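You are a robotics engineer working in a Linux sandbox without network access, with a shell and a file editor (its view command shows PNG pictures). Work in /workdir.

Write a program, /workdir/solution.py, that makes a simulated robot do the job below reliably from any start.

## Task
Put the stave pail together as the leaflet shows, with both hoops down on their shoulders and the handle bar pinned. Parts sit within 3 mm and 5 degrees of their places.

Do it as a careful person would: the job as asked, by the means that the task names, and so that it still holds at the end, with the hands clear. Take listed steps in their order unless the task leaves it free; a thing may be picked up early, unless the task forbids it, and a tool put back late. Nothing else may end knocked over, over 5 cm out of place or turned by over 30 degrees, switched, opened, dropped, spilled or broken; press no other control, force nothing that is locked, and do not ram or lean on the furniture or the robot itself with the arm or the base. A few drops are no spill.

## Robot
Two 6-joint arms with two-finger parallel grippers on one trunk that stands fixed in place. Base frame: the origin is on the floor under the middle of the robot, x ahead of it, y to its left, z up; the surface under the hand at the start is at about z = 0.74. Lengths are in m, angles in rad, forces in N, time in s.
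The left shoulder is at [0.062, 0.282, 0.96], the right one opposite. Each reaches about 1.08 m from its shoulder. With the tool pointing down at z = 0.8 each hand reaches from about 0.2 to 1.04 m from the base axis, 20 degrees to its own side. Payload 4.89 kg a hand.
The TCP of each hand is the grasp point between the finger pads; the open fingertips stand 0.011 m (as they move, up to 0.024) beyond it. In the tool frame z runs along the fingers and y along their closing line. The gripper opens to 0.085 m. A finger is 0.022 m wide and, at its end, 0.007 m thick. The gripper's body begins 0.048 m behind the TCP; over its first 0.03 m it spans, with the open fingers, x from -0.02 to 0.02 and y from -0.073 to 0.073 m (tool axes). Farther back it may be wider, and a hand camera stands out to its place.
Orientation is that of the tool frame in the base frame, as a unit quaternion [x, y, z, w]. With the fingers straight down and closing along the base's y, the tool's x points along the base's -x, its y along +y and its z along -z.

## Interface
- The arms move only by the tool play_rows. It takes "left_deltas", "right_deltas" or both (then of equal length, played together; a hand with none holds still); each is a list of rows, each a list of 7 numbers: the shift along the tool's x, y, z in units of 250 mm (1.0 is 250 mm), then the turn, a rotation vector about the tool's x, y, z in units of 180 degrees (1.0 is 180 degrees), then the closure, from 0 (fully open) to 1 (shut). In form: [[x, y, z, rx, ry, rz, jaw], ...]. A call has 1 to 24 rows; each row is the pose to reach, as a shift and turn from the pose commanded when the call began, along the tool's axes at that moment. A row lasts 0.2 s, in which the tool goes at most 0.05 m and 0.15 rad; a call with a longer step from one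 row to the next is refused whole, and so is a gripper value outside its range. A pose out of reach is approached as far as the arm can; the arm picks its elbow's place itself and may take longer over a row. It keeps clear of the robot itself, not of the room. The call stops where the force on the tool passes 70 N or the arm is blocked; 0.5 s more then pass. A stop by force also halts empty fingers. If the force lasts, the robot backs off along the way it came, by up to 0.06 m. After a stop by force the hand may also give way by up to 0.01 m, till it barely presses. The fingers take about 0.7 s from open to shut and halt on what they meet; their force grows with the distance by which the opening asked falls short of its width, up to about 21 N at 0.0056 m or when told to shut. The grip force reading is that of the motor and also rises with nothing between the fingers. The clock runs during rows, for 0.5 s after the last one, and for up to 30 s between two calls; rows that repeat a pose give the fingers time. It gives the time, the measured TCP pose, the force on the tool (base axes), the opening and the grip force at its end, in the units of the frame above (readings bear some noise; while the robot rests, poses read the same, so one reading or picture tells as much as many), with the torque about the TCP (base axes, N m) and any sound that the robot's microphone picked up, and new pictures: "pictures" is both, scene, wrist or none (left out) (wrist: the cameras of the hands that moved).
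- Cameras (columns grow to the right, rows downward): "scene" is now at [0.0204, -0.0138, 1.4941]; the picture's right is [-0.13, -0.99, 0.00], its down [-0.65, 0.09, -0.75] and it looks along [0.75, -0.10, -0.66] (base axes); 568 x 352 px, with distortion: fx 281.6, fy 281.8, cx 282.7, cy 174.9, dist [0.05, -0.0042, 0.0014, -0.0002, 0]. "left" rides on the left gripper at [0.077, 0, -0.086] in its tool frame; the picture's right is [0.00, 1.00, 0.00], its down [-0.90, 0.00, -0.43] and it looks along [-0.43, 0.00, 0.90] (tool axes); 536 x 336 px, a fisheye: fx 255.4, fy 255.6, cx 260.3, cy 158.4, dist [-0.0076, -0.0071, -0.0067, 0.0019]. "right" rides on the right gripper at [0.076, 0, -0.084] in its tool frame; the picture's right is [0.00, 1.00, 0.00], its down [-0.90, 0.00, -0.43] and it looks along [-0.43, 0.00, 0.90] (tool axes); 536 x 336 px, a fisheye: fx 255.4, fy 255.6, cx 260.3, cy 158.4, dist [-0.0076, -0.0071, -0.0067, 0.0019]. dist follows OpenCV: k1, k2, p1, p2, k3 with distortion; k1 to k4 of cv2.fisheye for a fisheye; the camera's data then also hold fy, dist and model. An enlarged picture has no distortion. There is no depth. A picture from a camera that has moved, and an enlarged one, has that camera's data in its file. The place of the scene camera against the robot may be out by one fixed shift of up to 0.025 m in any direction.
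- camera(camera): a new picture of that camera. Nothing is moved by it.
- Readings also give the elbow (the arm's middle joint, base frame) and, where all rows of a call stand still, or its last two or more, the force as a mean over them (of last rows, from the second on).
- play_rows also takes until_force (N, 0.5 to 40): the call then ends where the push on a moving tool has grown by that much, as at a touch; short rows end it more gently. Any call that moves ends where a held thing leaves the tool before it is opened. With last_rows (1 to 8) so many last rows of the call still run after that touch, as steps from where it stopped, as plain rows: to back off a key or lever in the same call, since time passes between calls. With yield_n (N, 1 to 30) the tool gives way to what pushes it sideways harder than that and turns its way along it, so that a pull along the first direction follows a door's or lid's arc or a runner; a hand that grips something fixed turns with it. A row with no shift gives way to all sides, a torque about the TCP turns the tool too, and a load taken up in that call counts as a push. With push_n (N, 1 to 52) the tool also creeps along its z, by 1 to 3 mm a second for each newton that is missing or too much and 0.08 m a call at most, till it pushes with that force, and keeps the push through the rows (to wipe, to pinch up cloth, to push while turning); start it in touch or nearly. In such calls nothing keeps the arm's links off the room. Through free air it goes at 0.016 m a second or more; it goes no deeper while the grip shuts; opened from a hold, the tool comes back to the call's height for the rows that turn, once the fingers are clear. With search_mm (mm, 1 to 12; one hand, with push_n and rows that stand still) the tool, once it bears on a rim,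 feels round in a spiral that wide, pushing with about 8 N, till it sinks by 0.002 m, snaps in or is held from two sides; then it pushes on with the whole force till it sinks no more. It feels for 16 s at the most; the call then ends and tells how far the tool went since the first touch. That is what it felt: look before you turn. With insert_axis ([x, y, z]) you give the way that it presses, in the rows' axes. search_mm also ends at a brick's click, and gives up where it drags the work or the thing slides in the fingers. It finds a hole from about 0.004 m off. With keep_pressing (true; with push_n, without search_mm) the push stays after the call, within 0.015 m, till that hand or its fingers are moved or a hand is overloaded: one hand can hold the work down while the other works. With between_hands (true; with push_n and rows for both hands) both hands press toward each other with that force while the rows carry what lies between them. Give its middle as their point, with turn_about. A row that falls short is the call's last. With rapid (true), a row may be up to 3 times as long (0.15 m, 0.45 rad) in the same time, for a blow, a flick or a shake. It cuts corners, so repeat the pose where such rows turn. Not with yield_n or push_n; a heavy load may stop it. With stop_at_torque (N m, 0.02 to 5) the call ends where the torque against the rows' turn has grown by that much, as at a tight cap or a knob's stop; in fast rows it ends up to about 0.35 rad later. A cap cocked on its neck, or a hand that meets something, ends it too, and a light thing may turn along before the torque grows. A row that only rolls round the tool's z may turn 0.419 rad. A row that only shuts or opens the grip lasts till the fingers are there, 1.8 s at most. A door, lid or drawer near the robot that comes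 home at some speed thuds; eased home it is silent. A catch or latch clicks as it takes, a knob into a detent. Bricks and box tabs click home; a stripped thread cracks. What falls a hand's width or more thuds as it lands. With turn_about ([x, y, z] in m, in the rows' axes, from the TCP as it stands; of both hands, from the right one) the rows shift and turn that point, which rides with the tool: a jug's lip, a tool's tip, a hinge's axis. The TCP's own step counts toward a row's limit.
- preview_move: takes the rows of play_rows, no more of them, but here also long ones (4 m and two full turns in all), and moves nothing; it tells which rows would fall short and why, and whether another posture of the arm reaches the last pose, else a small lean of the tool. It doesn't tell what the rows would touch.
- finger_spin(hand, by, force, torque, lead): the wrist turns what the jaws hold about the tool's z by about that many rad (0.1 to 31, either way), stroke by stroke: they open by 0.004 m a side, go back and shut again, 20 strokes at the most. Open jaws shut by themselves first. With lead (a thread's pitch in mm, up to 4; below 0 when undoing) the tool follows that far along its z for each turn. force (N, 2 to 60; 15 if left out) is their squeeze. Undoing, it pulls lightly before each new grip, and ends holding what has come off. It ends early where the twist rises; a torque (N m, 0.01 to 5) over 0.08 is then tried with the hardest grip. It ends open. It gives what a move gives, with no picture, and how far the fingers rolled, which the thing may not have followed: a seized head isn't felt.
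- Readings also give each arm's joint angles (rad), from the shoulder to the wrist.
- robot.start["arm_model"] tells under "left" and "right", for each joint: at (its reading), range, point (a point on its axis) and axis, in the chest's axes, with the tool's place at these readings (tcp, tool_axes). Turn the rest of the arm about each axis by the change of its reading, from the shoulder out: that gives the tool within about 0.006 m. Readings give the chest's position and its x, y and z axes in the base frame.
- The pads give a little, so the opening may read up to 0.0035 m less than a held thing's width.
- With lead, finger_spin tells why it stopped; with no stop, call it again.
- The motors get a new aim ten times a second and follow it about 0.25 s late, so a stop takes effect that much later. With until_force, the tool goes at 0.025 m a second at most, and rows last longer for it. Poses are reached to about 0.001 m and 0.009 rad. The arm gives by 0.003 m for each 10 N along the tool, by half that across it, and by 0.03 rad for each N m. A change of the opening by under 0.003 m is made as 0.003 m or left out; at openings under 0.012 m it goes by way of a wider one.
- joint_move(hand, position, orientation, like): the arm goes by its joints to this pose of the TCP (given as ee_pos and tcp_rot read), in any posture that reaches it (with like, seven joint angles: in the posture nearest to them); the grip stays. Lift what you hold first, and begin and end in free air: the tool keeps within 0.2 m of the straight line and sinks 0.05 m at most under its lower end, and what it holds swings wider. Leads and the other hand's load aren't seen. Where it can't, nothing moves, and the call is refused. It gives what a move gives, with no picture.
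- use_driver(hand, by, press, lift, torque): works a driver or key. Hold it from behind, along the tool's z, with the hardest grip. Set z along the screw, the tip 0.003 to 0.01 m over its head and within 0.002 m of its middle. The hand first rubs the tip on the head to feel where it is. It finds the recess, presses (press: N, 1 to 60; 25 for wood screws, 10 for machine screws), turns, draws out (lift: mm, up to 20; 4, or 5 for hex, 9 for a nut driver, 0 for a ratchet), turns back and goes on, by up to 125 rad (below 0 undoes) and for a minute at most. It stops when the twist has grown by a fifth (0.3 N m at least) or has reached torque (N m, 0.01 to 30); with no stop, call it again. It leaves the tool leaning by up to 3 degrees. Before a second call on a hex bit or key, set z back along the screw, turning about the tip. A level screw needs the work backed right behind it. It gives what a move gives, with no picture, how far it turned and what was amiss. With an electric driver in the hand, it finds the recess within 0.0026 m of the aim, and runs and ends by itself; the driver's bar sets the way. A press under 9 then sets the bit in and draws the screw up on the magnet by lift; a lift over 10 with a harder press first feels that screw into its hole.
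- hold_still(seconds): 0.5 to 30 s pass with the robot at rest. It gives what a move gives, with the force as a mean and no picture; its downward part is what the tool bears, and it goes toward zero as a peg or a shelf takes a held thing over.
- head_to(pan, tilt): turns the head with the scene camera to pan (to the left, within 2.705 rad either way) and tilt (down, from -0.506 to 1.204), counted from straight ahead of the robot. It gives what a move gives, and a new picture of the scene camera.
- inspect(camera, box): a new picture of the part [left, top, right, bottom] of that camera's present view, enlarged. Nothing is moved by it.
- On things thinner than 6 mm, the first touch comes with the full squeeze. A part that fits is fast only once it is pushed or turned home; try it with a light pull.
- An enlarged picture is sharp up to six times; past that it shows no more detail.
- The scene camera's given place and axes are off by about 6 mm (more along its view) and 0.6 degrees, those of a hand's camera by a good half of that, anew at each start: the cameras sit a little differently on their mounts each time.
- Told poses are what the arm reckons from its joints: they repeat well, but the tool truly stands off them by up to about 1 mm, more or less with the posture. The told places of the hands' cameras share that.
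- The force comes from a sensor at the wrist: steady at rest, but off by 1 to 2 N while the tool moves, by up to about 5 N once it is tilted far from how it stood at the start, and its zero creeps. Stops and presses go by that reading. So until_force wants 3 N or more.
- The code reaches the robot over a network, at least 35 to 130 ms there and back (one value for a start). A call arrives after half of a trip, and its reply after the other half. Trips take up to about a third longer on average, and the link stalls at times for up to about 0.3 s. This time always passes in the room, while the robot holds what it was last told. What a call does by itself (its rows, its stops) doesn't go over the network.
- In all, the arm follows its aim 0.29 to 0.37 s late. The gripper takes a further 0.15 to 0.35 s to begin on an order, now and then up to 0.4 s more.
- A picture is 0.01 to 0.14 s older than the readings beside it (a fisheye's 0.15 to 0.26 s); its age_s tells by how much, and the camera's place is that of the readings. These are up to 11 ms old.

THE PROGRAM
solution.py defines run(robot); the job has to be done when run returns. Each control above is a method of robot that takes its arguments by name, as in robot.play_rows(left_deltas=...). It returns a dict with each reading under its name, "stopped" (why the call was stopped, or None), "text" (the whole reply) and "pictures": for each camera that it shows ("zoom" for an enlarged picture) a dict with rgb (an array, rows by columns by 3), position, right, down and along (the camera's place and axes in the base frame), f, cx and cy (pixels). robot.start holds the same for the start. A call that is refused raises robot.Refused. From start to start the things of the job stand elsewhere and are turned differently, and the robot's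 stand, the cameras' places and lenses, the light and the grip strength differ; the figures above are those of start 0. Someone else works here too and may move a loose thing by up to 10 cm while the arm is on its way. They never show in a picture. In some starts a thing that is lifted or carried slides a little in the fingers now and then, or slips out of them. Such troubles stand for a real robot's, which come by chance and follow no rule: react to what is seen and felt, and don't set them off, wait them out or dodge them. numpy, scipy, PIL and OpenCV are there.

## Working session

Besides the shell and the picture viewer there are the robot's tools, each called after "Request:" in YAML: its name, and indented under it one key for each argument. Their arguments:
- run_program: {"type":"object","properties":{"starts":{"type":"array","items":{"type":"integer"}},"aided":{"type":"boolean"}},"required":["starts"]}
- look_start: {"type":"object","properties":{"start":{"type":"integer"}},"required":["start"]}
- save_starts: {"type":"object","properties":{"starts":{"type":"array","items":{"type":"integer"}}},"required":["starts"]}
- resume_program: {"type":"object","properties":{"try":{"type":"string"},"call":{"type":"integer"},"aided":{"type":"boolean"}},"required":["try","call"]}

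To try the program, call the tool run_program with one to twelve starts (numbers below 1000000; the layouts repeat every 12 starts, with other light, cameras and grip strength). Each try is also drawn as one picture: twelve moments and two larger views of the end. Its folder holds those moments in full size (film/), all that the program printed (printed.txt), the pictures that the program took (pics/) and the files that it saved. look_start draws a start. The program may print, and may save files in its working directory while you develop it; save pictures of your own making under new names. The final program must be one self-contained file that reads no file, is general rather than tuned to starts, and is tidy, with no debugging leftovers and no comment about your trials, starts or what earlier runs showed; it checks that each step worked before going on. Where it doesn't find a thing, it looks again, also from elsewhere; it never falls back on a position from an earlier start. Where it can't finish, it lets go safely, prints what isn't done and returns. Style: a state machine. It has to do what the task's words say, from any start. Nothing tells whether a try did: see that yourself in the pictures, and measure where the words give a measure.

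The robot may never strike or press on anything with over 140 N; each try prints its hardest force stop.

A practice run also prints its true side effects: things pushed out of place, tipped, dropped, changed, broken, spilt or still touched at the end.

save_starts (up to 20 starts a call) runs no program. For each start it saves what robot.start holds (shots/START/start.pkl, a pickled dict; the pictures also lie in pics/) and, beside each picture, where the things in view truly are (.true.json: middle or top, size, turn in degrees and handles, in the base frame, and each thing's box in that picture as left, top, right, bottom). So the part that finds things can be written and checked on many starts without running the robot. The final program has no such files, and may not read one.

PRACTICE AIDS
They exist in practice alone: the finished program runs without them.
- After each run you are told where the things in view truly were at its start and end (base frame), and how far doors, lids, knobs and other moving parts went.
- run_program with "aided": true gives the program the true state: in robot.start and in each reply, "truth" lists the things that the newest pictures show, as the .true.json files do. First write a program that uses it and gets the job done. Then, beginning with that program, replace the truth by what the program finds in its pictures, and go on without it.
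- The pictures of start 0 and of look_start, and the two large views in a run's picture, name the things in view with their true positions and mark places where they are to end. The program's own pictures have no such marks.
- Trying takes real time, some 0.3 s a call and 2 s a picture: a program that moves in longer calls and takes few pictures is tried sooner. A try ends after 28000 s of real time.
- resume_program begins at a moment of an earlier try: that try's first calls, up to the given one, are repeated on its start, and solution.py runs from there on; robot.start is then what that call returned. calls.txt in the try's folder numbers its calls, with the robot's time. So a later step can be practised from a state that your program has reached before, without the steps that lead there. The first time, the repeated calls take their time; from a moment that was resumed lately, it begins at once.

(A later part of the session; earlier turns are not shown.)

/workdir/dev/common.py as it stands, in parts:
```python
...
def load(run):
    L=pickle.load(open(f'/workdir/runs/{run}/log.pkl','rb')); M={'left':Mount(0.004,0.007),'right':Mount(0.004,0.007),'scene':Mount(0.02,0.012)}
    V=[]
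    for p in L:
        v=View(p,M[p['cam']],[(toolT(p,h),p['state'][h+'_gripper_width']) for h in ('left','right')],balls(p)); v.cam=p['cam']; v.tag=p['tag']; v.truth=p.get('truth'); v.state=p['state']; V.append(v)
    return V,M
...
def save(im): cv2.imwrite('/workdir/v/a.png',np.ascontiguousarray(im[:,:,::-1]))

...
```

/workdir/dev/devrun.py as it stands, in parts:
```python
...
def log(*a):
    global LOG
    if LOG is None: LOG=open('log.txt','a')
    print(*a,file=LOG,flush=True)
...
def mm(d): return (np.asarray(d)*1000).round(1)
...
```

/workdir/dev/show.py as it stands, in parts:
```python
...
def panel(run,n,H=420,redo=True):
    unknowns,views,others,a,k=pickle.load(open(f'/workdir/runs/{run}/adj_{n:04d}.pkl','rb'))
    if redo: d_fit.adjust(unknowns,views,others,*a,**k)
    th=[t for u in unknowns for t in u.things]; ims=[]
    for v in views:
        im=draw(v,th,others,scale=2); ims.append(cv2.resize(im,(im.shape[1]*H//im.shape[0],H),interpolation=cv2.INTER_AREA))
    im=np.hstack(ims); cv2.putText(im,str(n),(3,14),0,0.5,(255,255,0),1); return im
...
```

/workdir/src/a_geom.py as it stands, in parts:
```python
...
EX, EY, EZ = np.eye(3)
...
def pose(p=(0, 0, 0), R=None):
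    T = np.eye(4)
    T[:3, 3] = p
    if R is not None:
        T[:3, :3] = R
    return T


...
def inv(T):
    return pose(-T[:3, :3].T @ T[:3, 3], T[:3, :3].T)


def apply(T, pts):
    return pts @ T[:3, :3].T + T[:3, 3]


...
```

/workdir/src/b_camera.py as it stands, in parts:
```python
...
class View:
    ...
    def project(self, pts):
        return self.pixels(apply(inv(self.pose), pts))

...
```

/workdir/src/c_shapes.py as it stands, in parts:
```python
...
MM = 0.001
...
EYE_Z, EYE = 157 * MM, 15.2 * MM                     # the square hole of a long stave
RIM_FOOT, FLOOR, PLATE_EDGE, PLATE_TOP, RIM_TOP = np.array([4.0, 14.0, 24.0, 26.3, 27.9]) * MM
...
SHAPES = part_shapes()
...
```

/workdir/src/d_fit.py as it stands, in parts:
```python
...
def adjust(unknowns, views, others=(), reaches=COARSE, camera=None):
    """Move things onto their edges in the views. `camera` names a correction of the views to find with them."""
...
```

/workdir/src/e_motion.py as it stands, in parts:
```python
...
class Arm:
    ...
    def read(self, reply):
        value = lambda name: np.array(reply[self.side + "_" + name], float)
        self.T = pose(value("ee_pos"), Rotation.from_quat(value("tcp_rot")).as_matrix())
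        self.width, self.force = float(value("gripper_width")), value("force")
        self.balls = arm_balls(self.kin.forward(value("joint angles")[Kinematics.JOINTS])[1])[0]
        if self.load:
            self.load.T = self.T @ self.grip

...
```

View /workdir/v/a.png

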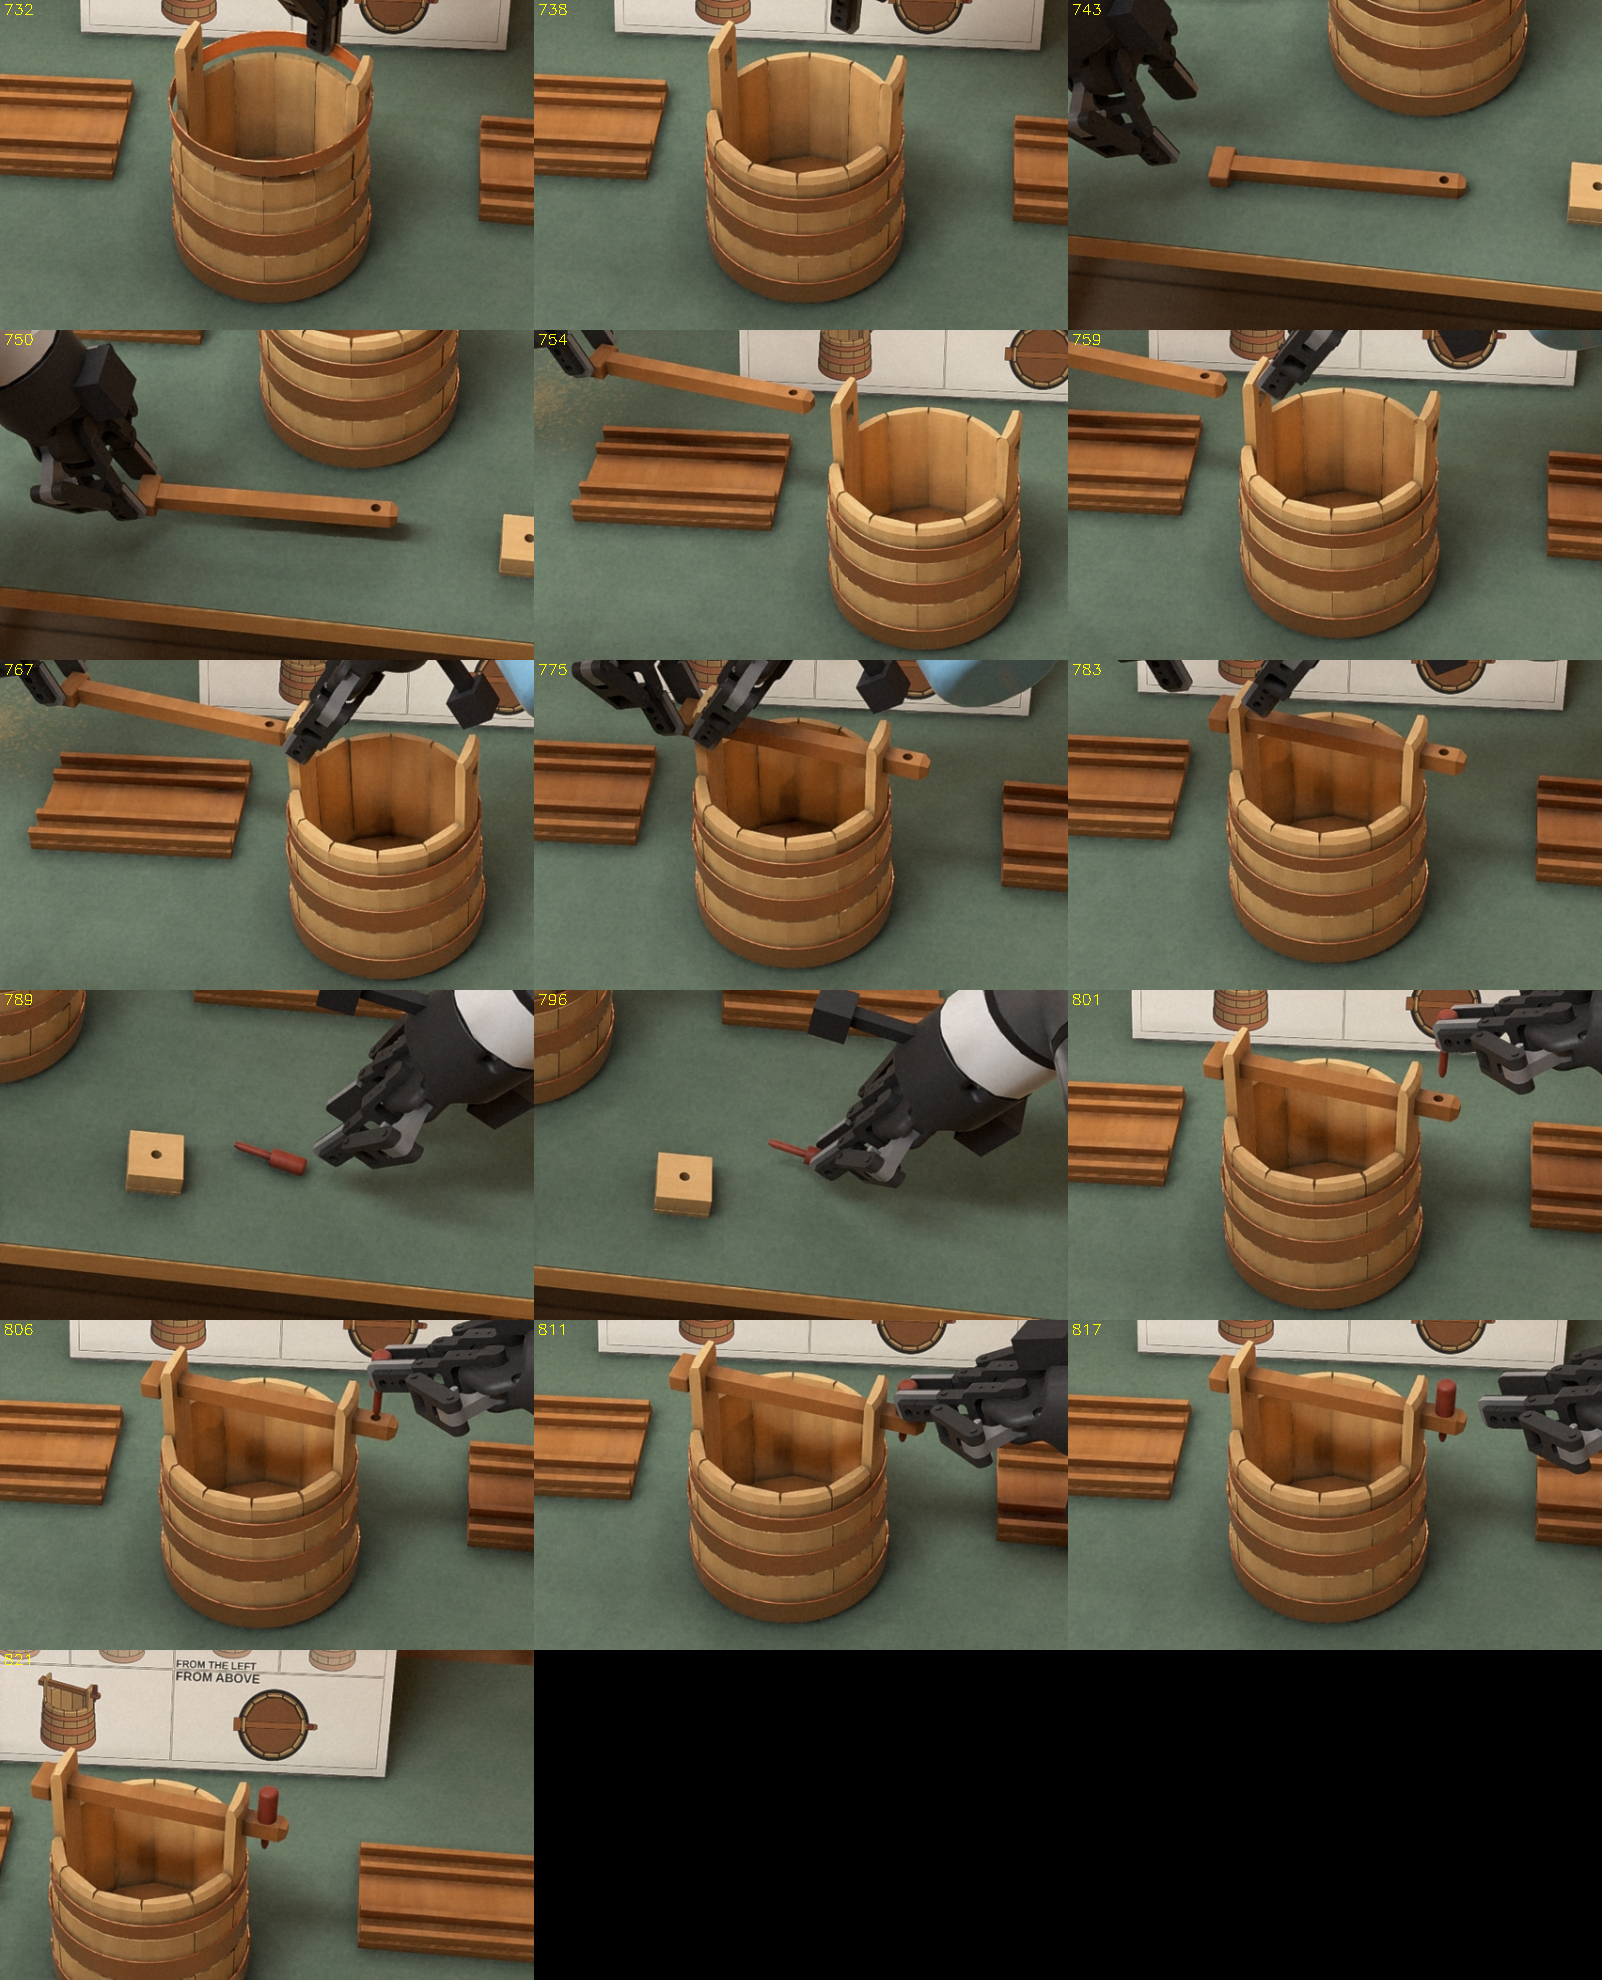

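```bash
cd /workdir && grep -n "BAR_\|PIN_\|EYE\|APOTHEM =\|STAVE_RADII =\|HOOPS =\|HOOP_Z =\|FLOOR" src/c_shapes.py src/f_grasp.py src/d_fit.py src/g_find.py | head -50; sed -n '/^def bar/,/^def /p' src/c_shapes.py | head -40; sed -n '/^def fit_lengthwise/,/^def /p' src/*.py
```

```text
src/c_shapes.py:8:APOTHEM = 64.0 * MM                                  # pail's axis to a seated stave's inner face
src/c_shapes.py:9:STAVE_RADII = np.array([80.0, 77.3, 74.5]) * MM      # outer face: foot, middle and top section
src/c_shapes.py:12:EYE_Z, EYE = 157 * MM, 15.2 * MM                     # the square hole of a long stave
src/c_shapes.py:13:RIM_FOOT, FLOOR, PLATE_EDGE, PLATE_TOP, RIM_TOP = np.array([4.0, 14.0, 24.0, 26.3, 27.9]) * MM
src/c_shapes.py:15:HOOPS = {"wide": [80.1 * MM, 24 * MM], "narrow": [77.7 * MM, 15 * MM]}     # outer radius, height
src/c_shapes.py:17:HOOP_Z = {"wide": FLOOR + SHOULDERS[0], "narrow": FLOOR + SHOULDERS[1]}
src/c_shapes.py:18:STAVE_TOP = FLOOR + STAVE_LENGTH["short"]
src/c_shapes.py:19:BAR_SIDE, BAR_END, BAR_NECK, BAR_HOLE = np.array([14.0, 97.3, -82.2, 81.2]) * MM
src/c_shapes.py:20:PIN_SHAFT, PIN_HEAD, PIN_R, PIN_HEAD_R = np.array([27.0, 26.0, 2.9, 6.8]) * MM
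src/c_shapes.py:155:        h = EYE / 2
src/c_shapes.py:158:                shape.add_line((s * h, y, EYE_Z - h), (s * h, y, EYE_Z + h), n, n, 1.0, 3 * MM)
src/c_shapes.py:159:                shape.add_line((-h, y, EYE_Z + s * h), (h, y, EYE_Z + s * h), n, n, 1.0, 3 * MM)
src/c_shapes.py:167:    core = layers((plate, FLOOR), (plate, PLATE_EDGE), (top, PLATE_TOP))
src/c_shapes.py:168:    shape = Shape([core, layers((0.9 * disc, 0), (disc, RIM_FOOT), (disc, FLOOR))]
src/c_shapes.py:190:    h = BAR_SIDE / 2
src/c_shapes.py:191:    shaft = np.vstack([cuboid((BAR_NECK, BAR_END - 4.5 * MM), (-h, h), (-h, h)),
src/c_shapes.py:192:                       cuboid((BAR_END,), (-4.2 * MM, 4.2 * MM), (-4.2 * MM, 4.2 * MM))])
src/c_shapes.py:193:    shape = Shape([bevelled(cuboid((-BAR_END, BAR_NECK), (-15 * MM, 15 * MM), (-h, h)), 1.5 * MM), shaft])
src/c_shapes.py:195:        shape.add_circle(np.array([BAR_HOLE, 0, up * h]), 3.6 * MM, up, 0, 1.0, 24)
src/c_shapes.py:196:    tip = shape.edges[shape.edges[:, 0] > BAR_END - 4.5 * MM]
src/c_shapes.py:204:    top = PIN_SHAFT + PIN_HEAD
src/c_shapes.py:205:    return Shape([layers((disc(1.9 * MM), 0), (disc(PIN_R), 4 * MM), (disc(PIN_R), PIN_SHAFT)),
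src/c_shapes.py:206:                  layers((disc(PIN_HEAD_R), PIN_SHAFT), (disc(PIN_HEAD_R), top - 2.5 * MM), (disc(4.7 * MM), top))],
src/f_grasp.py:107:            x = BAR_NECK - 3.5 * MM - 11 * MM * math.cos(tilt)
src/f_grasp.py:113:                grasps += both_ways(tip, down * math.cos(tilt) + EX * math.sin(tilt), closing, BAR_SIDE,
src/f_grasp.py:122:        grasps += both_ways((PIN_SHAFT + 15 * MM) * EZ, -EZ, closing, 2 * PIN_HEAD_R, 0.0, True)
src/f_grasp.py:124:            tip = (11 * MM * math.cos(tilt) - deep) * out + (PIN_SHAFT + 3 * MM + 11 * MM * math.sin(tilt)) * EZ
src/f_grasp.py:125:            grasps += both_ways(tip, -out * math.sin(tilt) - EZ * math.cos(tilt), closing, 2 * PIN_HEAD_R,
src/g_find.py:322:                foot = np.clip(layer.level(T, top) + 2 * MM - length - self.world.table_z, 0, FLOOR)
src/g_find.py:345:        h, head = BAR_SIDE / 2, 15 * MM
src/g_find.py:346:        side = np.array([[-BAR_END, head], [BAR_NECK, head], [BAR_NECK, h], [BAR_END, h]])
src/g_find.py:358:        head = (PIN_SHAFT + PIN_HEAD / 2) * EZ
src/g_find.py:360:        guesses = [Thing("pin", pose(spot + PIN_HEAD_R * EZ - R @ head, R)) for R in lying] + [Thing("pin", pose(spot))]
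def bar_shape():
    """x from the head to the tip, z along the pin's hole."""
    h = BAR_SIDE / 2
    shaft = np.vstack([cuboid((BAR_NECK, BAR_END - 4.5 * MM), (-h, h), (-h, h)),
                       cuboid((BAR_END,), (-4.2 * MM, 4.2 * MM), (-4.2 * MM, 4.2 * MM))])
    shape = Shape([bevelled(cuboid((-BAR_END, BAR_NECK), (-15 * MM, 15 * MM), (-h, h)), 1.5 * MM), shaft])
    for up in (-1, 1):
        shape.add_circle(np.array([BAR_HOLE, 0, up * h]), 3.6 * MM, up, 0, 1.0, 24)
    tip = shape.edges[shape.edges[:, 0] > BAR_END - 4.5 * MM]
    shape.edges = np.vstack([shape.edges, tip, tip])
    return shape


def pin_shape():
def fit_lengthwise(thing, views, others, spread, pivot=None):
    """Few edges hold the bar or the pin lengthwise, so it is fitted from several shifts along it."""
    start, others = thing.T, [o for o in others if o is not thing]
    guesses = [thing.at(start @ pose(shift * MM * thing.shape.axis)) for shift in (0, 3, -3, 6, -6, 10, -10)]
    for guess in guesses:
        fit(guess, views, others, FINE, spread, pivot)
    thing.T = max(guesses, key=lambda guess: likeness(guess, views, others) - 4 * gap(guess.T, start)[0]).T
from d_fit import *  # dev

# ---------------------------------------------------------------- the robot

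class Trouble(Exception):
    """A step did not go as planned; looking again may mend it."""


class Arm:
    def __init__(self, side, start):
        chest = pose(start["chest position"], tidy(np.array(start["chest axes"]).T))
        self.side = side
        self.kin = Kinematics(start["arm_model"][side], chest)
        self.base = apply(chest, self.kin.base * self.kin.mirror)
        self.opening = OPEN
        self.load = self.grip = None
        self.trail = []
        self.read(start)

    def read(self, reply):
        value = lambda name: np.array(reply[self.side + "_" + name], float)
        self.T = pose(value("ee_pos"), Rotation.from_quat(value("tcp_rot")).as_matrix())
        self.width, self.force = float(value("gripper_width")), value("force")
        self.balls = arm_balls(self.kin.forward(value("joint angles")[Kinematics.JOINTS])[1])[0]
        if self.load:
            self.load.T = self.T @ self.grip

    def reaches(self, poses):
        return self.kin.inverse(poses)[1].all()

    def joints(self, T):
        return self.kin.inverse(T)[0][0]

    def holding(self, T):
        """The tool pose that brings the load to T."""
        return T @ inv(self.grip)


class Rig:
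    """The robot's controls in terms of poses in the base frame."""

    def __init__(self, robot):
        self.robot = robot
        self.arms = [Arm(side, robot.start) for side in ("left", "right")]
        self.mounts = {"left": Mount(0.004, 0.007), "right": Mount(0.004, 0.007), "scene": Mount(0.02, 0.012)}
        self.lenses = {name: self.view(name, robot.start["pictures"][name]) for name in self.mounts}
        self.lens_poses = {arm.side: inv(arm.T) @ self.lenses[arm.side].told for arm in self.arms}

    def other(self, arm):
        return self.arms[1 - self.arms.index(arm)]

    def absorb(self, reply):
        for arm in self.arms:
            arm.read(reply)
        return reply["stopped"]

    def play(self, arm, poses, **options):
        """Run through the poses and come to rest on the last. Gives the reason of a stop, or None."""
        poses = list(poses) + [poses[-1]]
        for k in range(0, len(poses), 24):
            rows = [[*(d[:3] / 0.25), *(d[3:] / math.pi), 1 - arm.opening / OPEN]
                    for d in (twist(arm.T, T) for T in poses[k:k + 24])]
            try:
                reply = self.robot.play_rows(**{arm.side + "_deltas": np.array(rows).tolist()}, **options)
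            except self.robot.Refused as refusal:
                raise Trouble(f"a move was refused: {refusal}")
            way = [arm.T] + poses[k:k + 24]
            stop = self.absorb(reply)
            arm.trail += way[:np.argmin([np.dot(gap(T, arm.T), (1, 0.1)) for T in way]) + 1]
            if stop:
                return stop
        return None

    def run(self, arm, poses, **options):
        stop = self.play(arm, poses, **options)
        if stop:
            raise Trouble(stop)

    def slide(self, arm, *goals, step=0.02):
        """Straight lines through free air."""
        self.run(arm, straight([arm.T, *goals], step))

    def withdraw(self, arm, *goals):
        """Straight lines out into free air, from where there is no way to retrace."""
        try:
            self.slide(arm, *goals)
        finally:
            arm.trail = []

    def feel(self, arm, *goals, force=4.0, step=0.005):
        """Straight lines that end at a touch. Tells whether there was one."""
        stop = self.play(arm, straight([arm.T, *goals], step), until_force=force)
        if stop and "as much as was asked" not in stop:
            raise Trouble(stop)
        return bool(stop)

    def set_jaws(self, arm, opening):
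        arm.opening = min(opening, OPEN)
        self.play(arm, [arm.T])

    def aim_head(self, target):
        x, y, z = target - self.lenses["scene"].pose[:3, 3]
        reply = self.robot.head_to(pan=math.atan2(y, x), tilt=min(math.atan2(-z, math.hypot(x, y)), 1.2))
        self.absorb(reply)
        return self.picture("scene")

    def view(self, camera, picture):
        return View(picture, self.mounts[camera], [(arm.T, arm.width) for arm in self.arms],
                    [ball for arm in self.arms for ball in zip(arm.balls, 1.15 * BALL_RADII)])

    def picture(self, camera):
        self.lenses[camera] = self.view(camera, self.robot.camera(camera=camera)["pictures"][camera])
        return self.lenses[camera]

    def lens(self, camera):
        """The camera as it now stands, without a new picture."""
        lens = self.lenses[camera]
        for arm in self.arms:
            if arm.side == camera:
                lens.told = arm.T @ self.lens_poses[camera]
        return lens

    def zoom(self, camera, points, margin=0.012):
        """An enlarged picture of the points, as a list of one view, or of none if they are out of sight."""
        lens = self.lens(camera)
        px = lens.project(points)
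        px = px[lens.inside(px) & ((points - lens.pose[:3, 3]) @ lens.pose[:3, 2] > 0)]
        if len(px) < max(1, len(points) // 5):
            return []
        border = margin * lens.focal[0] / np.linalg.norm(points.mean(0) - lens.pose[:3, 3])
        low, high = px.min(0) - border, px.max(0) + border
        half = np.minimum(np.maximum((high - low) / 2, max(high - low) / 3.2), lens.size / 2 - 1)
        half = np.maximum(half, 30)
        centre = np.clip((low + high) / 2, half, lens.size - 1 - half)
        box = np.r_[centre - half, centre + half].round().astype(int).tolist()
        view = self.view(camera, self.robot.inspect(camera=camera, box=box)["pictures"]["zoom"])
        if "gain" in lens.cache:
            view.cache["gain"] = lens.cache["gain"]
        return [view]


def straight(poses, step):
```

```bash
cd /workdir && for f in runs/*/log.txt; do l=$(grep "   truth" $f | tail -1); s=$(grep "   stray" $f | tail -1); if echo "$s" | grep -q "'pin'"; then echo $f; echo "$l" | cut -c1-330; echo "$s" | grep -o "{0: [0-9.]*\|6: [0-9.]*\|'bar': [0-9.]*" | tr '\n' ' '; echo; fi; done | tail -130
```

```text
runs/026_start10/log.txt
   truth [('pail', [0.689, 0.017, 0.754], 0), ('long', [0.693, 0.088, 0.843], 0), ('long', [0.688, -0.054, 0.843], 0), ('hand', [0.69, 0.01, 0.909], 0)]
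6: 1.0 'bar': 0.84 
runs/027_start14/log.txt
   truth [('pail', [0.681, 0.1, 0.754], 0), ('long', [0.695, 0.171, 0.843], 0), ('long', [0.668, 0.028, 0.843], 1), ('wide', [0.682, 0.1, 0.808], 0), ('narr', [0.681, 0.1, 0.85], 0), ('hand', [0.68, 0.094, 0.909], 0)]
{0: 0.6 6: 0.9 'bar': 0.81 
runs/027_start22/log.txt
   truth [('pail', [0.689, 0.017, 0.754], 0), ('long', [0.693, 0.088, 0.843], 0), ('long', [0.687, -0.055, 0.843], 0), ('wide', [0.69, 0.017, 0.808], 0), ('narr', [0.69, 0.017, 0.849], 0), ('hand', [0.69, 0.01, 0.909], 0)]
6: 0.4 'bar': 0.84 
runs/030_start28/log.txt
   truth [('pail', [0.752, -0.015, 0.754], 0), ('long', [0.764, 0.056, 0.843], 0), ('long', [0.742, -0.086, 0.843], 0), ('wide', [0.754, -0.015, 0.808], 0), ('narr', [0.754, -0.015, 0.849], 0), ('hand', [0.752, -0.021, 0.909], 0)]
{0: 0.5 6: 0.8 'bar': 2.5 'bar': 0.83 
runs/032_start37/log.txt
   truth [('pail', [0.781, 0.026, 0.754], 0), ('long', [0.793, -0.045, 0.843], 0), ('long', [0.77, 0.098, 0.843], 0), ('wide', [0.783, 0.026, 0.808], 0), ('narr', [0.782, 0.026, 0.85], 0), ('hand', [0.783, 0.021, 0.909], 0)]
6: 1.7 'bar': 2.4 'bar': 0.86 
runs/032_start40/log.txt
   truth [('pail', [0.752, -0.015, 0.754], 0), ('long', [0.742, -0.088, 0.843], 1), ('long', [0.763, 0.056, 0.843], 0), ('wide', [0.753, -0.016, 0.808], 0), ('narr', [0.753, -0.016, 0.85], 0), ('hand', [0.751, -0.021, 0.91], 0)]
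6: 1.4 'bar': 1.6 'bar': 0.84 
runs/032_start43/log.txt
   truth [('pail', [0.786, 0.015, 0.754], 0), ('long', [0.799, 0.086, 0.843], 0), ('long', [0.773, -0.055, 0.843], 0), ('wide', [0.787, 0.014, 0.808], 0), ('narr', [0.787, 0.015, 0.85], 0), ('hand', [0.785, 0.009, 0.909], 180)]
{0: 1.0 6: 1.2 'bar': 2.5 'bar': 0.88 
runs/033_start45/log.txt
   truth [('pail', [0.76, 0.07, 0.754], 0), ('long', [0.761, 0.142, 0.843], 0), ('long', [0.759, -0.002, 0.843], 0), ('wide', [0.761, 0.07, 0.808], 0), ('narr', [0.76, 0.07, 0.85], 0), ('hand', [0.76, 0.065, 0.909], 180)]
{0: 0.6 6: 0.7 'bar': 2.3 'bar': 0.85 
runs/033_start47/log.txt
   truth [('pail', [0.71, 0.07, 0.754], 0), ('long', [0.71, 0.142, 0.843], 0), ('long', [0.711, -0.003, 0.843], 1), ('wide', [0.71, 0.07, 0.808], 0), ('narr', [0.71, 0.07, 0.85], 0), ('hand', [0.71, 0.064, 0.909], 180)]
{0: 0.7 6: 0.8 'bar': 1.7 'bar': 0.8 
runs/033_start48/log.txt
   truth [('pail', [0.66, 0.02, 0.754], 0), ('long', [0.66, 0.092, 0.843], 0), ('long', [0.661, -0.053, 0.843], 0), ('wide', [0.661, 0.02, 0.808], 0), ('narr', [0.661, 0.02, 0.849], 0), ('hand', [0.661, 0.014, 0.909], 0)]
{0: 0.5 6: 0.5 'bar': 2.2 'bar': 0.73 
runs/033_start54/log.txt
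   truth [('pail', [0.661, 0.043, 0.754], 0), ('long', [0.645, 0.113, 0.843], 0), ('long', [0.676, -0.028, 0.843], 0), ('wide', [0.66, 0.043, 0.808], 0), ('narr', [0.661, 0.043, 0.849], 0), ('hand', [0.662, 0.037, 0.909], 0)]
{0: 0.6 6: 0.6 'bar': 1.8 'bar': 0.81 
runs/037_start56/log.txt
   truth [('pail', [0.674, 0.075, 0.754], 0), ('long', [0.679, 0.004, 0.843], 0), ('long', [0.669, 0.148, 0.843], 0), ('wide', [0.674, 0.075, 0.808], 0), ('narr', [0.675, 0.076, 0.849], 0), ('hand', [0.675, 0.07, 0.909], 0)]
6: 0.7 'bar': 2.3 'bar': 0.8 
runs/037_start60/log.txt
   truth [('pail', [0.66, 0.02, 0.754], 0), ('long', [0.661, 0.092, 0.843], 0), ('long', [0.661, -0.053, 0.843], 0), ('wide', [0.661, 0.02, 0.808], 0), ('narr', [0.66, 0.02, 0.85], 0), ('hand', [0.661, 0.014, 0.909], 0)]
{0: 0.4 6: 0.9 'bar': 1.9 'bar': 0.75 
runs/037_start62/log.txt
   truth [('pail', [0.681, 0.1, 0.754], 0), ('long', [0.696, 0.17, 0.843], 0), ('long', [0.667, 0.029, 0.843], 1), ('wide', [0.681, 0.1, 0.808], 0), ('narr', [0.681, 0.1, 0.85], 0), ('hand', [0.68, 0.094, 0.909], 0)]
{0: 0.4 6: 0.6 'bar': 1.5 'bar': 0.82 
runs/037_start66/log.txt
   truth [('pail', [0.661, 0.043, 0.754], 0), ('long', [0.647, 0.114, 0.843], 0), ('long', [0.675, -0.028, 0.843], 0), ('wide', [0.662, 0.043, 0.808], 0), ('narr', [0.662, 0.043, 0.85], 0), ('hand', [0.662, 0.037, 0.909], 0)]
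{0: 0.1 6: 0.7 'bar': 2.0 'bar': 0.8 
runs/042_start75/log.txt
   truth [('pail', [0.76, 0.07, 0.754], 0), ('long', [0.76, 0.142, 0.843], 0), ('long', [0.76, -0.002, 0.843], 0), ('wide', [0.759, 0.07, 0.808], 0), ('narr', [0.759, 0.07, 0.849], 0), ('hand', [0.76, 0.064, 0.909], 0)]
{0: 0.7 6: 0.3 'bar': 1.7 'bar': 0.75 
runs/046_start62/log.txt
   truth [('pail', [0.681, 0.1, 0.754], 0), ('long', [0.697, 0.17, 0.843], 0), ('long', [0.668, 0.029, 0.843], 0), ('wide', [0.682, 0.099, 0.808], 0), ('narr', [0.681, 0.1, 0.849], 0), ('hand', [0.682, 0.096, 0.909], 0)]
{0: 0.2 6: 0.5 'bar': 2.2 'bar': 0.8 
runs/048_start62/log.txt
   truth [('pail', [0.681, 0.1, 0.754], 0), ('long', [0.696, 0.17, 0.843], 0), ('long', [0.668, 0.029, 0.843], 0), ('wide', [0.682, 0.099, 0.808], 0), ('narr', [0.682, 0.1, 0.849], 0), ('hand', [0.681, 0.096, 0.909], 0)]
{0: 0.3 6: 0.4 'bar': 1.9 'bar': 0.83 
runs/049_start62/log.txt
   truth [('pail', [0.682, 0.1, 0.754], 0), ('long', [0.697, 0.171, 0.843], 0), ('long', [0.668, 0.028, 0.843], 1), ('wide', [0.682, 0.1, 0.808], 0), ('narr', [0.682, 0.1, 0.85], 0), ('hand', [0.682, 0.094, 0.909], 0)]
{0: 0.4 6: 1.4 'bar': 1.5 'bar': 0.85 
```

```bash
cd /workdir && cat > dev/barend.py <<'E'
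import sys,re,ast; sys.path.insert(0,'/workdir/dev')
from devrun import *
for f in sorted(glob.glob('/workdir/runs/*/log.txt')):
    L=open(f).read().split('\n')
    tr=[l for l in L if l.startswith('   truth')]; st=[l for l in L if l.startswith('   stray')]
    if not tr or "'pin'" not in st[-1]: continue
    cks=sorted(glob.glob(os.path.dirname(f)+'/ck_*.pkl'))
    if not cks: continue
    try: job,name=pickle.load(open(cks[-1],'rb'))
    except Exception as e: print(f,e); continue
    P=job.pail; t=ast.literal_eval(tr[-1][9:])
    b=np.array([x[1] for x in t if x[0]=='pail'][0]); h=np.array([x[1] for x in t if x[0]=='hand'][0])
    R=P.bottom.T[:3,:3]; d=R.T@(h-b)
    e=apply(inv(P.bottom.T),P.parts['bar'].middle)
    ls=sorted([R.T@(np.array(x[1])-b) for x in t if x[0]=='long'],key=lambda v:-v[1])
    es=[apply(inv(P.bottom.T),P.parts[s].middle) for s in (0,6)]
    ey=[apply(inv(P.bottom.T)@P.parts[s].T,np.array([0,10.5*MM,EYE_Z])) for s in (0,6)]
    print(f.split('/')[-2],name,'true',mm(d[:2]),'est',mm(e-[0,0,FLOOR+EYE_Z]),'| L',mm(ls[0][1]),mm(es[0][1]),'R',mm(ls[1][1]),mm(es[1][1]),'eyes',mm(ey[0][1]),mm(ey[1][1]))
print(SHAPES['bar'].middle,SHAPES['long'].middle)
E
python dev/barend.py; cat dev/leafpose.py | head -60
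```

```text
026_start10 finish true [ 0.8 -7.5] est [ 1.7 -7.5 -1.9] | L 70.8 71.3 R -71.3 -71.6 eyes 73.3 -73.4
027_start14 finish true [ 0.2 -6.1] est [ 0.1 -6.9 -1.5] | L 72.4 72.3 R -73.2 -73.2 eyes 74.8 -76.2
027_start22 finish true [ 1.3 -7. ] est [ 1.4 -6.8 -3. ] | L 71.1 71.8 R -72.0 -72.2 eyes 74.0 -74.6
030_start28 finish true [ 0.9 -5.9] est [ 0.  -5.1 -1.7] | L 72.0 72.8 R -71.7 -71.7 eyes 75.7 -74.2
032_start37 finish true [ 0.5 -6. ] est [-0.3 -6.  -2.2] | L 72.4 72.0 R -72.4 -72.9 eyes 74.6 -76.0
032_start40 finish true [-0.1 -6.1] est [-0.9 -6.1 -1.1] | L 71.8 72.1 R -73.7 -73.5 eyes 74.6 -77.1
032_start43 finish true [ 0.9 -6.7] est [ 1.2 -6.6 -2.2] | L 71.8 71.7 R -71.5 -72.2 eyes 73.8 -74.8
033_start45 finish true [ 0. -5.] est [-0.3 -5.  -1.1] | L 72.0 72.8 R -72.0 -72.3 eyes 75.8 -75.0
033_start47 finish true [-0. -6.] est [ 0.  -6.1 -1.5] | L 72.0 71.8 R -73.0 -73.1 eyes 73.9 -76.1
033_start48 finish true [ 0.9 -6. ] est [ 0.8 -5.7 -1.6] | L 72.0 72.3 R -73.0 -72.9 eyes 74.5 -75.5
033_start54 finish true [-0.3 -6.1] est [-0.4 -6.  -1.5] | L 71.8 72.0 R -72.6 -72.4 eyes 74.6 -75.0
037_start56 finish true [ 0.7 -5.1] est [ 0.7 -5.3 -1.4] | L 73.2 72.6 R -71.2 -71.9 eyes 75.2 -74.1
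037_start60 finish true [ 1. -6.] est [ 0.4 -5.6 -1.3] | L 72.0 72.2 R -73.0 -72.9 eyes 74.5 -75.6
037_start62 finish true [ 0.2 -6.1] est [-0.2 -6.  -1.1] | L 71.6 72.3 R -72.4 -72.6 eyes 74.7 -75.7
037_start66 finish true [-0.2 -6.1] est [-0.9 -5.7 -1.4] | L 72.4 72.3 R -72.4 -72.0 eyes 74.9 -74.5
042_start75 finish true [ 0. -6.] est [ 0.4 -6.  -1.4] | L 72.0 72.2 R -72.0 -72.7 eyes 74.4 -75.4
046_start62 finish true [ 1.8 -3.7] est [ 0.2 -3.4 -1.1] | L 71.8 72.4 R -72.2 -72.4 eyes 74.9 -74.8
048_start62 finish true [ 0.8 -3.9] est [ 0.1 -3.7 -1. ] | L 71.6 72.1 R -72.2 -72.2 eyes 74.7 -74.5
049_start62 finish true [ 1.2 -5.9] est [ 0.8 -4.9 -1.3] | L 72.6 72.6 R -73.3 -72.7 eyes 75.5 -75.4
[0. 0. 0.] [0.    0.008 0.089]
import sys
sys.path.insert(0,'/workdir/dev')
from devrun import *
def leafpose(job,arm,u,v):
    L=job.world.of_kind('leaflet')[0]
    p=apply(L.T,np.array([v*0.1485,-(u-0.5)*0.42,v*0.261]))
    for d in (0.17,0.2,0.24,0.28,0.32,0.38,0.45):
        for tilt in (0.6,0.4,0.2,0.0):
            for yaw in (0,0.4,-0.4):
                R=rot((yaw_of(L.T)+yaw)*EZ)@rot(-tilt*EY)@DOWN
                look=R@rot(0.2*EY)@unit(np.array([-0.43,0,0.9]))
                T=pose(p-d*look-R@np.array([0.077,0,-0.086]),R)
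                if arm.reaches(T) and job.space(arm).gaps(arm.kin,arm.joints(T),OPEN)[0][0]>0.024: return p,T,(d,tilt,yaw)
if __name__=='__main__':
    f=sorted(glob.glob('/workdir/runs/032_start43/ck_*'))[1]
    job,_=pickle.load(open(f,'rb'))
    print(job.world.of_kind('leaflet')[0].T)
    for arm in job.rig.arms:
        for u,v in ((0.72,0.15),(0.25,0.17)): r=leafpose(job,arm,u,v); print(arm.side,r and (r[0],r[1][:3,3],r[2]))
```

```bash
cd /workdir && sed -n 125,165p src/c_shapes.py; cat dev/common.py | head -60; grep -n "thread_bar\|seat_bar\|sticks" -A3 runs/037_start6*/log.txt | cut -c1-250 | head -60
```

```text
    a = turn + np.arange(count) * 2 * math.pi / count
    return radius * np.column_stack([np.cos(a), np.sin(a)])


def ring_pieces(outer, inner, z0, z1, count=18):
    o, i = polygon(outer, count), polygon(inner, count)
    quads = [np.array([o[k - 1], o[k], i[k], i[k - 1]]) for k in range(count)]
    return [layers((q, z0), (q, z1)) for q in quads]


def stave_outline(radius, inset=0.0, seam=0.2 * MM):
    half = FACET / 2
    side = seam + inset
    a = np.linspace(-1, 1, 5) * (half - side / radius)
    arc = np.column_stack([np.sin(a), np.cos(a)]) * (radius - inset) - [0, APOTHEM]
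    x = (APOTHEM + inset / 2) * math.tan(half) - side
    return np.vstack([arc, [[x, inset / 2], [-x, inset / 2]]])


def stave_shape(kind):
    """x across, y from the inner face outward, z from the foot up."""
    top = STAVE_LENGTH[kind]
    foot, waist, neck = (stave_outline(r) for r in STAVE_RADII)
    shape = Shape([layers((stave_outline(STAVE_RADII[0], 1.6 * MM), 0), (foot, 2 * MM), (foot, SHOULDERS[0])),
                   layers((waist, SHOULDERS[0]), (waist, SHOULDERS[1])),
                   layers((neck, SHOULDERS[1]), (neck, top - 4.5 * MM), (stave_outline(STAVE_RADII[2], 2 * MM), top))])
    e = shape.edges
    step = (np.abs(e[:, 2, None] - SHOULDERS).min(1) < 0.1 * MM) & (e[:, 1] > 8 * MM)
    e[step, 12] = 1.0
    if kind == "long":
        h = EYE / 2
        for y, n in ((0.0, -EY), (STAVE_RADII[2] - APOTHEM - 0.3 * MM, EY)):
            for s in (-1, 1):
                shape.add_line((s * h, y, EYE_Z - h), (s * h, y, EYE_Z + h), n, n, 1.0, 3 * MM)
                shape.add_line((-h, y, EYE_Z + s * h), (h, y, EYE_Z + s * h), n, n, 1.0, 3 * MM)
    return shape


def bottom_shape():
    corner = 1 / math.cos(FACET / 2)
    plate, top = polygon(PLATE * corner, FACETS, FACET / 2), polygon(PLATE_FLAT * corner, FACETS, FACET / 2)
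import sys,pickle,json,time; sys.path.insert(0,'/workdir/src'); sys.path.insert(0,'/workdir/dev')
from d_fit import *
from sheet import sheet
np.set_printoptions(precision=4,suppress=True,linewidth=160)
def toolT(p,h): return pose(p['state'][h+'_ee_pos'], Rotation.from_quat(p['state'][h+'_tcp_rot']).as_matrix())
_s=pickle.load(open('/workdir/shots/0/start.pkl','rb'))
KIN={h:Kinematics(_s['arm_model'][h],pose([0,0,0.96])) for h in('left','right')}
def balls(p): return [b for h in KIN for b in zip(arm_balls(KIN[h].forward(np.array(p['state'][h+'_joint angles'])[Kinematics.JOINTS])[1])[0],BALL_RADII)]
def load(run):
    L=pickle.load(open(f'/workdir/runs/{run}/log.pkl','rb')); M={'left':Mount(0.004,0.007),'right':Mount(0.004,0.007),'scene':Mount(0.02,0.012)}
    V=[]
    for p in L:
        v=View(p,M[p['cam']],[(toolT(p,h),p['state'][h+'_gripper_width']) for h in ('left','right')],balls(p)); v.cam=p['cam']; v.tag=p['tag']; v.truth=p.get('truth'); v.state=p['state']; V.append(v)
    return V,M
def truth(i):
    seen={}
    for c in ['scene','left','right']:
        for t in json.load(open(f'/workdir/shots/{i}/pics/000_{c}.true.json'))['things']: seen[(t['name'],tuple(t['centre']))]=t
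    return list(seen.values())
def ortho(v,z,xr=(1.3,0.2),yr=(0.9,-0.9),s=0.002):
    x=np.arange(xr[0],xr[1],-s); y=np.arange(yr[0],yr[1],-s)
    P=np.stack(np.broadcast_arrays(x[:,None],y[None,:],z),-1)
    return sample(v.rgb,v.project(P))
def save(im): cv2.imwrite('/workdir/v/a.png',np.ascontiguousarray(im[:,:,::-1]))

def draw(v,things,others=(),scale=1,col=None,img=None):
    im=cv2.resize(v.rgb if img is None else img,None,fx=scale,fy=scale,interpolation=cv2.INTER_CUBIC)
    m=cv2.resize(unmasked(v),im.shape[1::-1],interpolation=cv2.INTER_NEAREST); im[cv2.Canny(m,50,100)>0]=(255,0,255)
    for t in things:
        for o in outlines(t,[v],list(things)+list(others)):
            s=o.support(); px=o.locate()[1]
            for p,q in zip(px,s):
                c=col or ((0,255,255) if q>0.5 else (0,0,255))
                x,y=((p+0.5)*scale-0.5).round().astype(int)
                im[y:y+1+2*(scale>1),x:x+1+2*(scale>1)]=c
    return im
KIND={'pail bottom':'bottom','short stave':'short','long stave':'long','wide hoop':'wide','narrow hoop':'narrow','handle bar':'bar'}
def from_truth(t):
    k=KIND[t['name']]; R=rot(EZ*math.radians(t['yaw']+(180 if 'stave' in t['name'] else 0)))
    return Thing(k,pose(np.array(t['centre'])-R@SHAPES[k].middle,R))
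runs/037_start60/log.txt:286:[788] t=1243 cpu=223 thread_bar 
runs/037_start60/log.txt-287-   adj 792 3 views bottom [-0.5 -0.8  0.   0.   0.   0.7] s=0.49 v=118
runs/037_start60/log.txt-288-   adj 792 3 views long [-0.  -0.   0.1  1.7 -0.6 -0.8] s=0.75 v=148 | long [ 0.  -0.   0.1 -0.8  0.6  1.9] s=0.63 v=81 | short [ 0.1 -0.  -0.1 -0.2  2.1 -2.5] s=0.46 v=32
runs/037_start60/log.txt-289-   adj 800 3 views bar [-0.3  0.1  0.5  2.7 -0.4 -1. ] s=0.85 v=262 | long [-0.4  0.1 -0.1 -2.8  2.9 -1.6] s=0.58 v=107 | bottom [0.2 0.1 0.  0.  0.  1.5] s=0.41 v=164
runs/037_start60/log.txt:290:[803] t=1267 cpu=224 seat_bar 
runs/037_start60/log.txt-291-   stop 804 stopped in row 10 (left hand): touch; the commanded pose now lies on the row's line, as fa l [0.8 0.8 1.2] [0.6613 0.1173 0.9319]
runs/037_start60/log.txt-292-   adj 807 3 views bar [-0.1  0.2  1.2 -5.1 -0.7  1.8] s=0.79 v=213 | long [-0.1  0.  -0.1 -4.2 -2.2  3.8] s=0.49 v=79 | bottom [-0.3 -0.2  0.   0.   0.  -2. ] s=0.41 v=169
runs/037_start60/log.txt-293-[812] t=1278 cpu=225 inspect 
--
runs/037_start62/log.txt:228:[438] t=595 cpu=81 thread_bar 
runs/037_start62/log.txt-229-   adj 442 3 views bottom [-0.2  1.6  0.  -0.  -0.   3.4] s=0.57 v=104
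runs/037_start62/log.txt-230-   adj 442 3 views long [-0.2 -0.   0.   0.5  0.2  0.5] s=0.77 v=141 | long [-0.  -0.2  0.  -1.3 -0.9  2.9] s=0.73 v=70 | short [-0. -0. -0.  0. -0.  0.] s=0.00 v=0
runs/037_start62/log.txt-231-   adj 450 3 views bar [ 1.   0.2  0.7 -2.4  1.5  0.1] s=0.82 v=214 | long [-0.3 -0.  -0.   1.1 -0.6 -2. ] s=0.57 v=100 | bottom [-0.5 -0.2  0.  -0.   0.   1.3] s=0.46 v=144
runs/037_start62/log.txt:232:[453] t=618 cpu=83 seat_bar 
runs/037_start62/log.txt-233-   stop 454 stopped in row 9 (left hand): touch; the commanded pose now lies on the row's line, as far l [ 0.  -0.3 -1.9] [0.7008 0.1935 0.933 ]
runs/037_start62/log.txt-234-   adj 457 3 views bar [ 0.6  0.2  1.3 -3.4 -3.6 -0.4] s=0.80 v=209 | long [-0.1 -0.   0.   1.7  0.1  6.4] s=0.52 v=81 | bottom [-0.  -0.9  0.   0.   0.  -0.6] s=0.57 v=170
runs/037_start62/log.txt-235-[462] t=628 cpu=83 inspect 
--
runs/037_start66/log.txt:332:[1154] t=1906 cpu=365 thread_bar 
runs/037_start66/log.txt-333-   adj 1158 3 views bottom [-0.5 -0.  -0.   0.  -0.   0.4] s=0.53 v=110
runs/037_start66/log.txt-334-   adj 1158 3 views long [ 0.3 -0.1 -0.1  0.  -2.1  0.8] s=0.74 v=190 | long [ 0.1  0.1 -0.   0.5  0.3 -2.3] s=0.53 v=90 | short [-0.   0.   0.1  0.7  0.5 -0.8] s=0.42 v=50
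runs/037_start66/log.txt-335-   adj 1166 3 views bar [ 2.2 -0.1 -2.1 -0.3  3.6 -0.2] s=0.71 v=282 | long [-0.4 -0.1 -0.2  1.   2.   1. ] s=0.59 v=155 | bottom [ 0.2  0.   0.   0.  -0.   0.5] s=0.50 v=152
runs/037_start66/log.txt:336:[1169] t=1930 cpu=367 seat_bar 
runs/037_start66/log.txt-337-   stop 1170 stopped in row 11 (left hand): touch; the commanded pose now lies on the row's line, as fa l [-0.9  1.7 -0.6] [0.642  0.137  0.9328]
runs/037_start66/log.txt-338-   adj 1173 3 views bar [ 0.7  0.3  0.9 -3.  -5.7 -0.6] s=0.78 v=216 | long [-0.2  0.1  0.1 -6.  -0.2  0.8] s=0.66 v=98 | bottom [-0.3 -0.  -0.  -0.  -0.  -0.5] s=0.53 v=164
runs/037_start66/log.txt-339-[1178] t=1941 cpu=368 inspect 
```

```bash
cd /workdir && cat > dev/eye.py <<'E'
import sys; sys.path.insert(0,'/workdir/dev')
from devrun import *
from common import draw, save
ims=[]
for run,n in (('037_start60',792),('037_start62',442),('037_start66',1158)):
    un,views,others,a,k=pickle.load(open(f'/workdir/runs/{run}/adj_{n:04d}.pkl','rb'))
    adjust(un,views,others,*a,**k)
    longs=[u.things[0] for u in un if u.things[0].kind=='long']
    for st in longs:
        for v in views[:1]+views[2:3]:
            c=apply(inv(st.T),v.pose[:3,3])
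            y=0.0 if c[1]<0 else 10.4*MM
            xs=np.arange(-20,20,0.1)*MM; zs=np.arange(180,135,-0.1)*MM
            P=np.stack(np.broadcast_arrays(xs[None,:],y,zs[:,None]),-1)
            px=v.project(apply(st.T,P.reshape(-1,3))).reshape(len(zs),len(xs),2).astype(np.float32)
            im=cv2.remap(v.rgb,px[...,0],px[...,1],cv2.INTER_CUBIC)
            for z in (178,EYE_Z*1000+7.6,EYE_Z*1000-7.6):
                r=int(round((180-z)*10)); im[r,::6]=(0,255,255)
            for x in (-7.6,7.6): im[::6,int(round((x+20)*10))]=(0,255,255)
            cv2.putText(im,f'{run[4:]} y{y*1000:.0f} d{np.linalg.norm(c-EYE_Z*EZ):.2f}',(3,440),0,0.5,(255,255,0),1)
            ims.append(im)
save(np.vstack([np.hstack(ims[i:i+4]) for i in range(0,len(ims)-3,4)]))
E
python dev/eye.py
```

```text
(no output)
```

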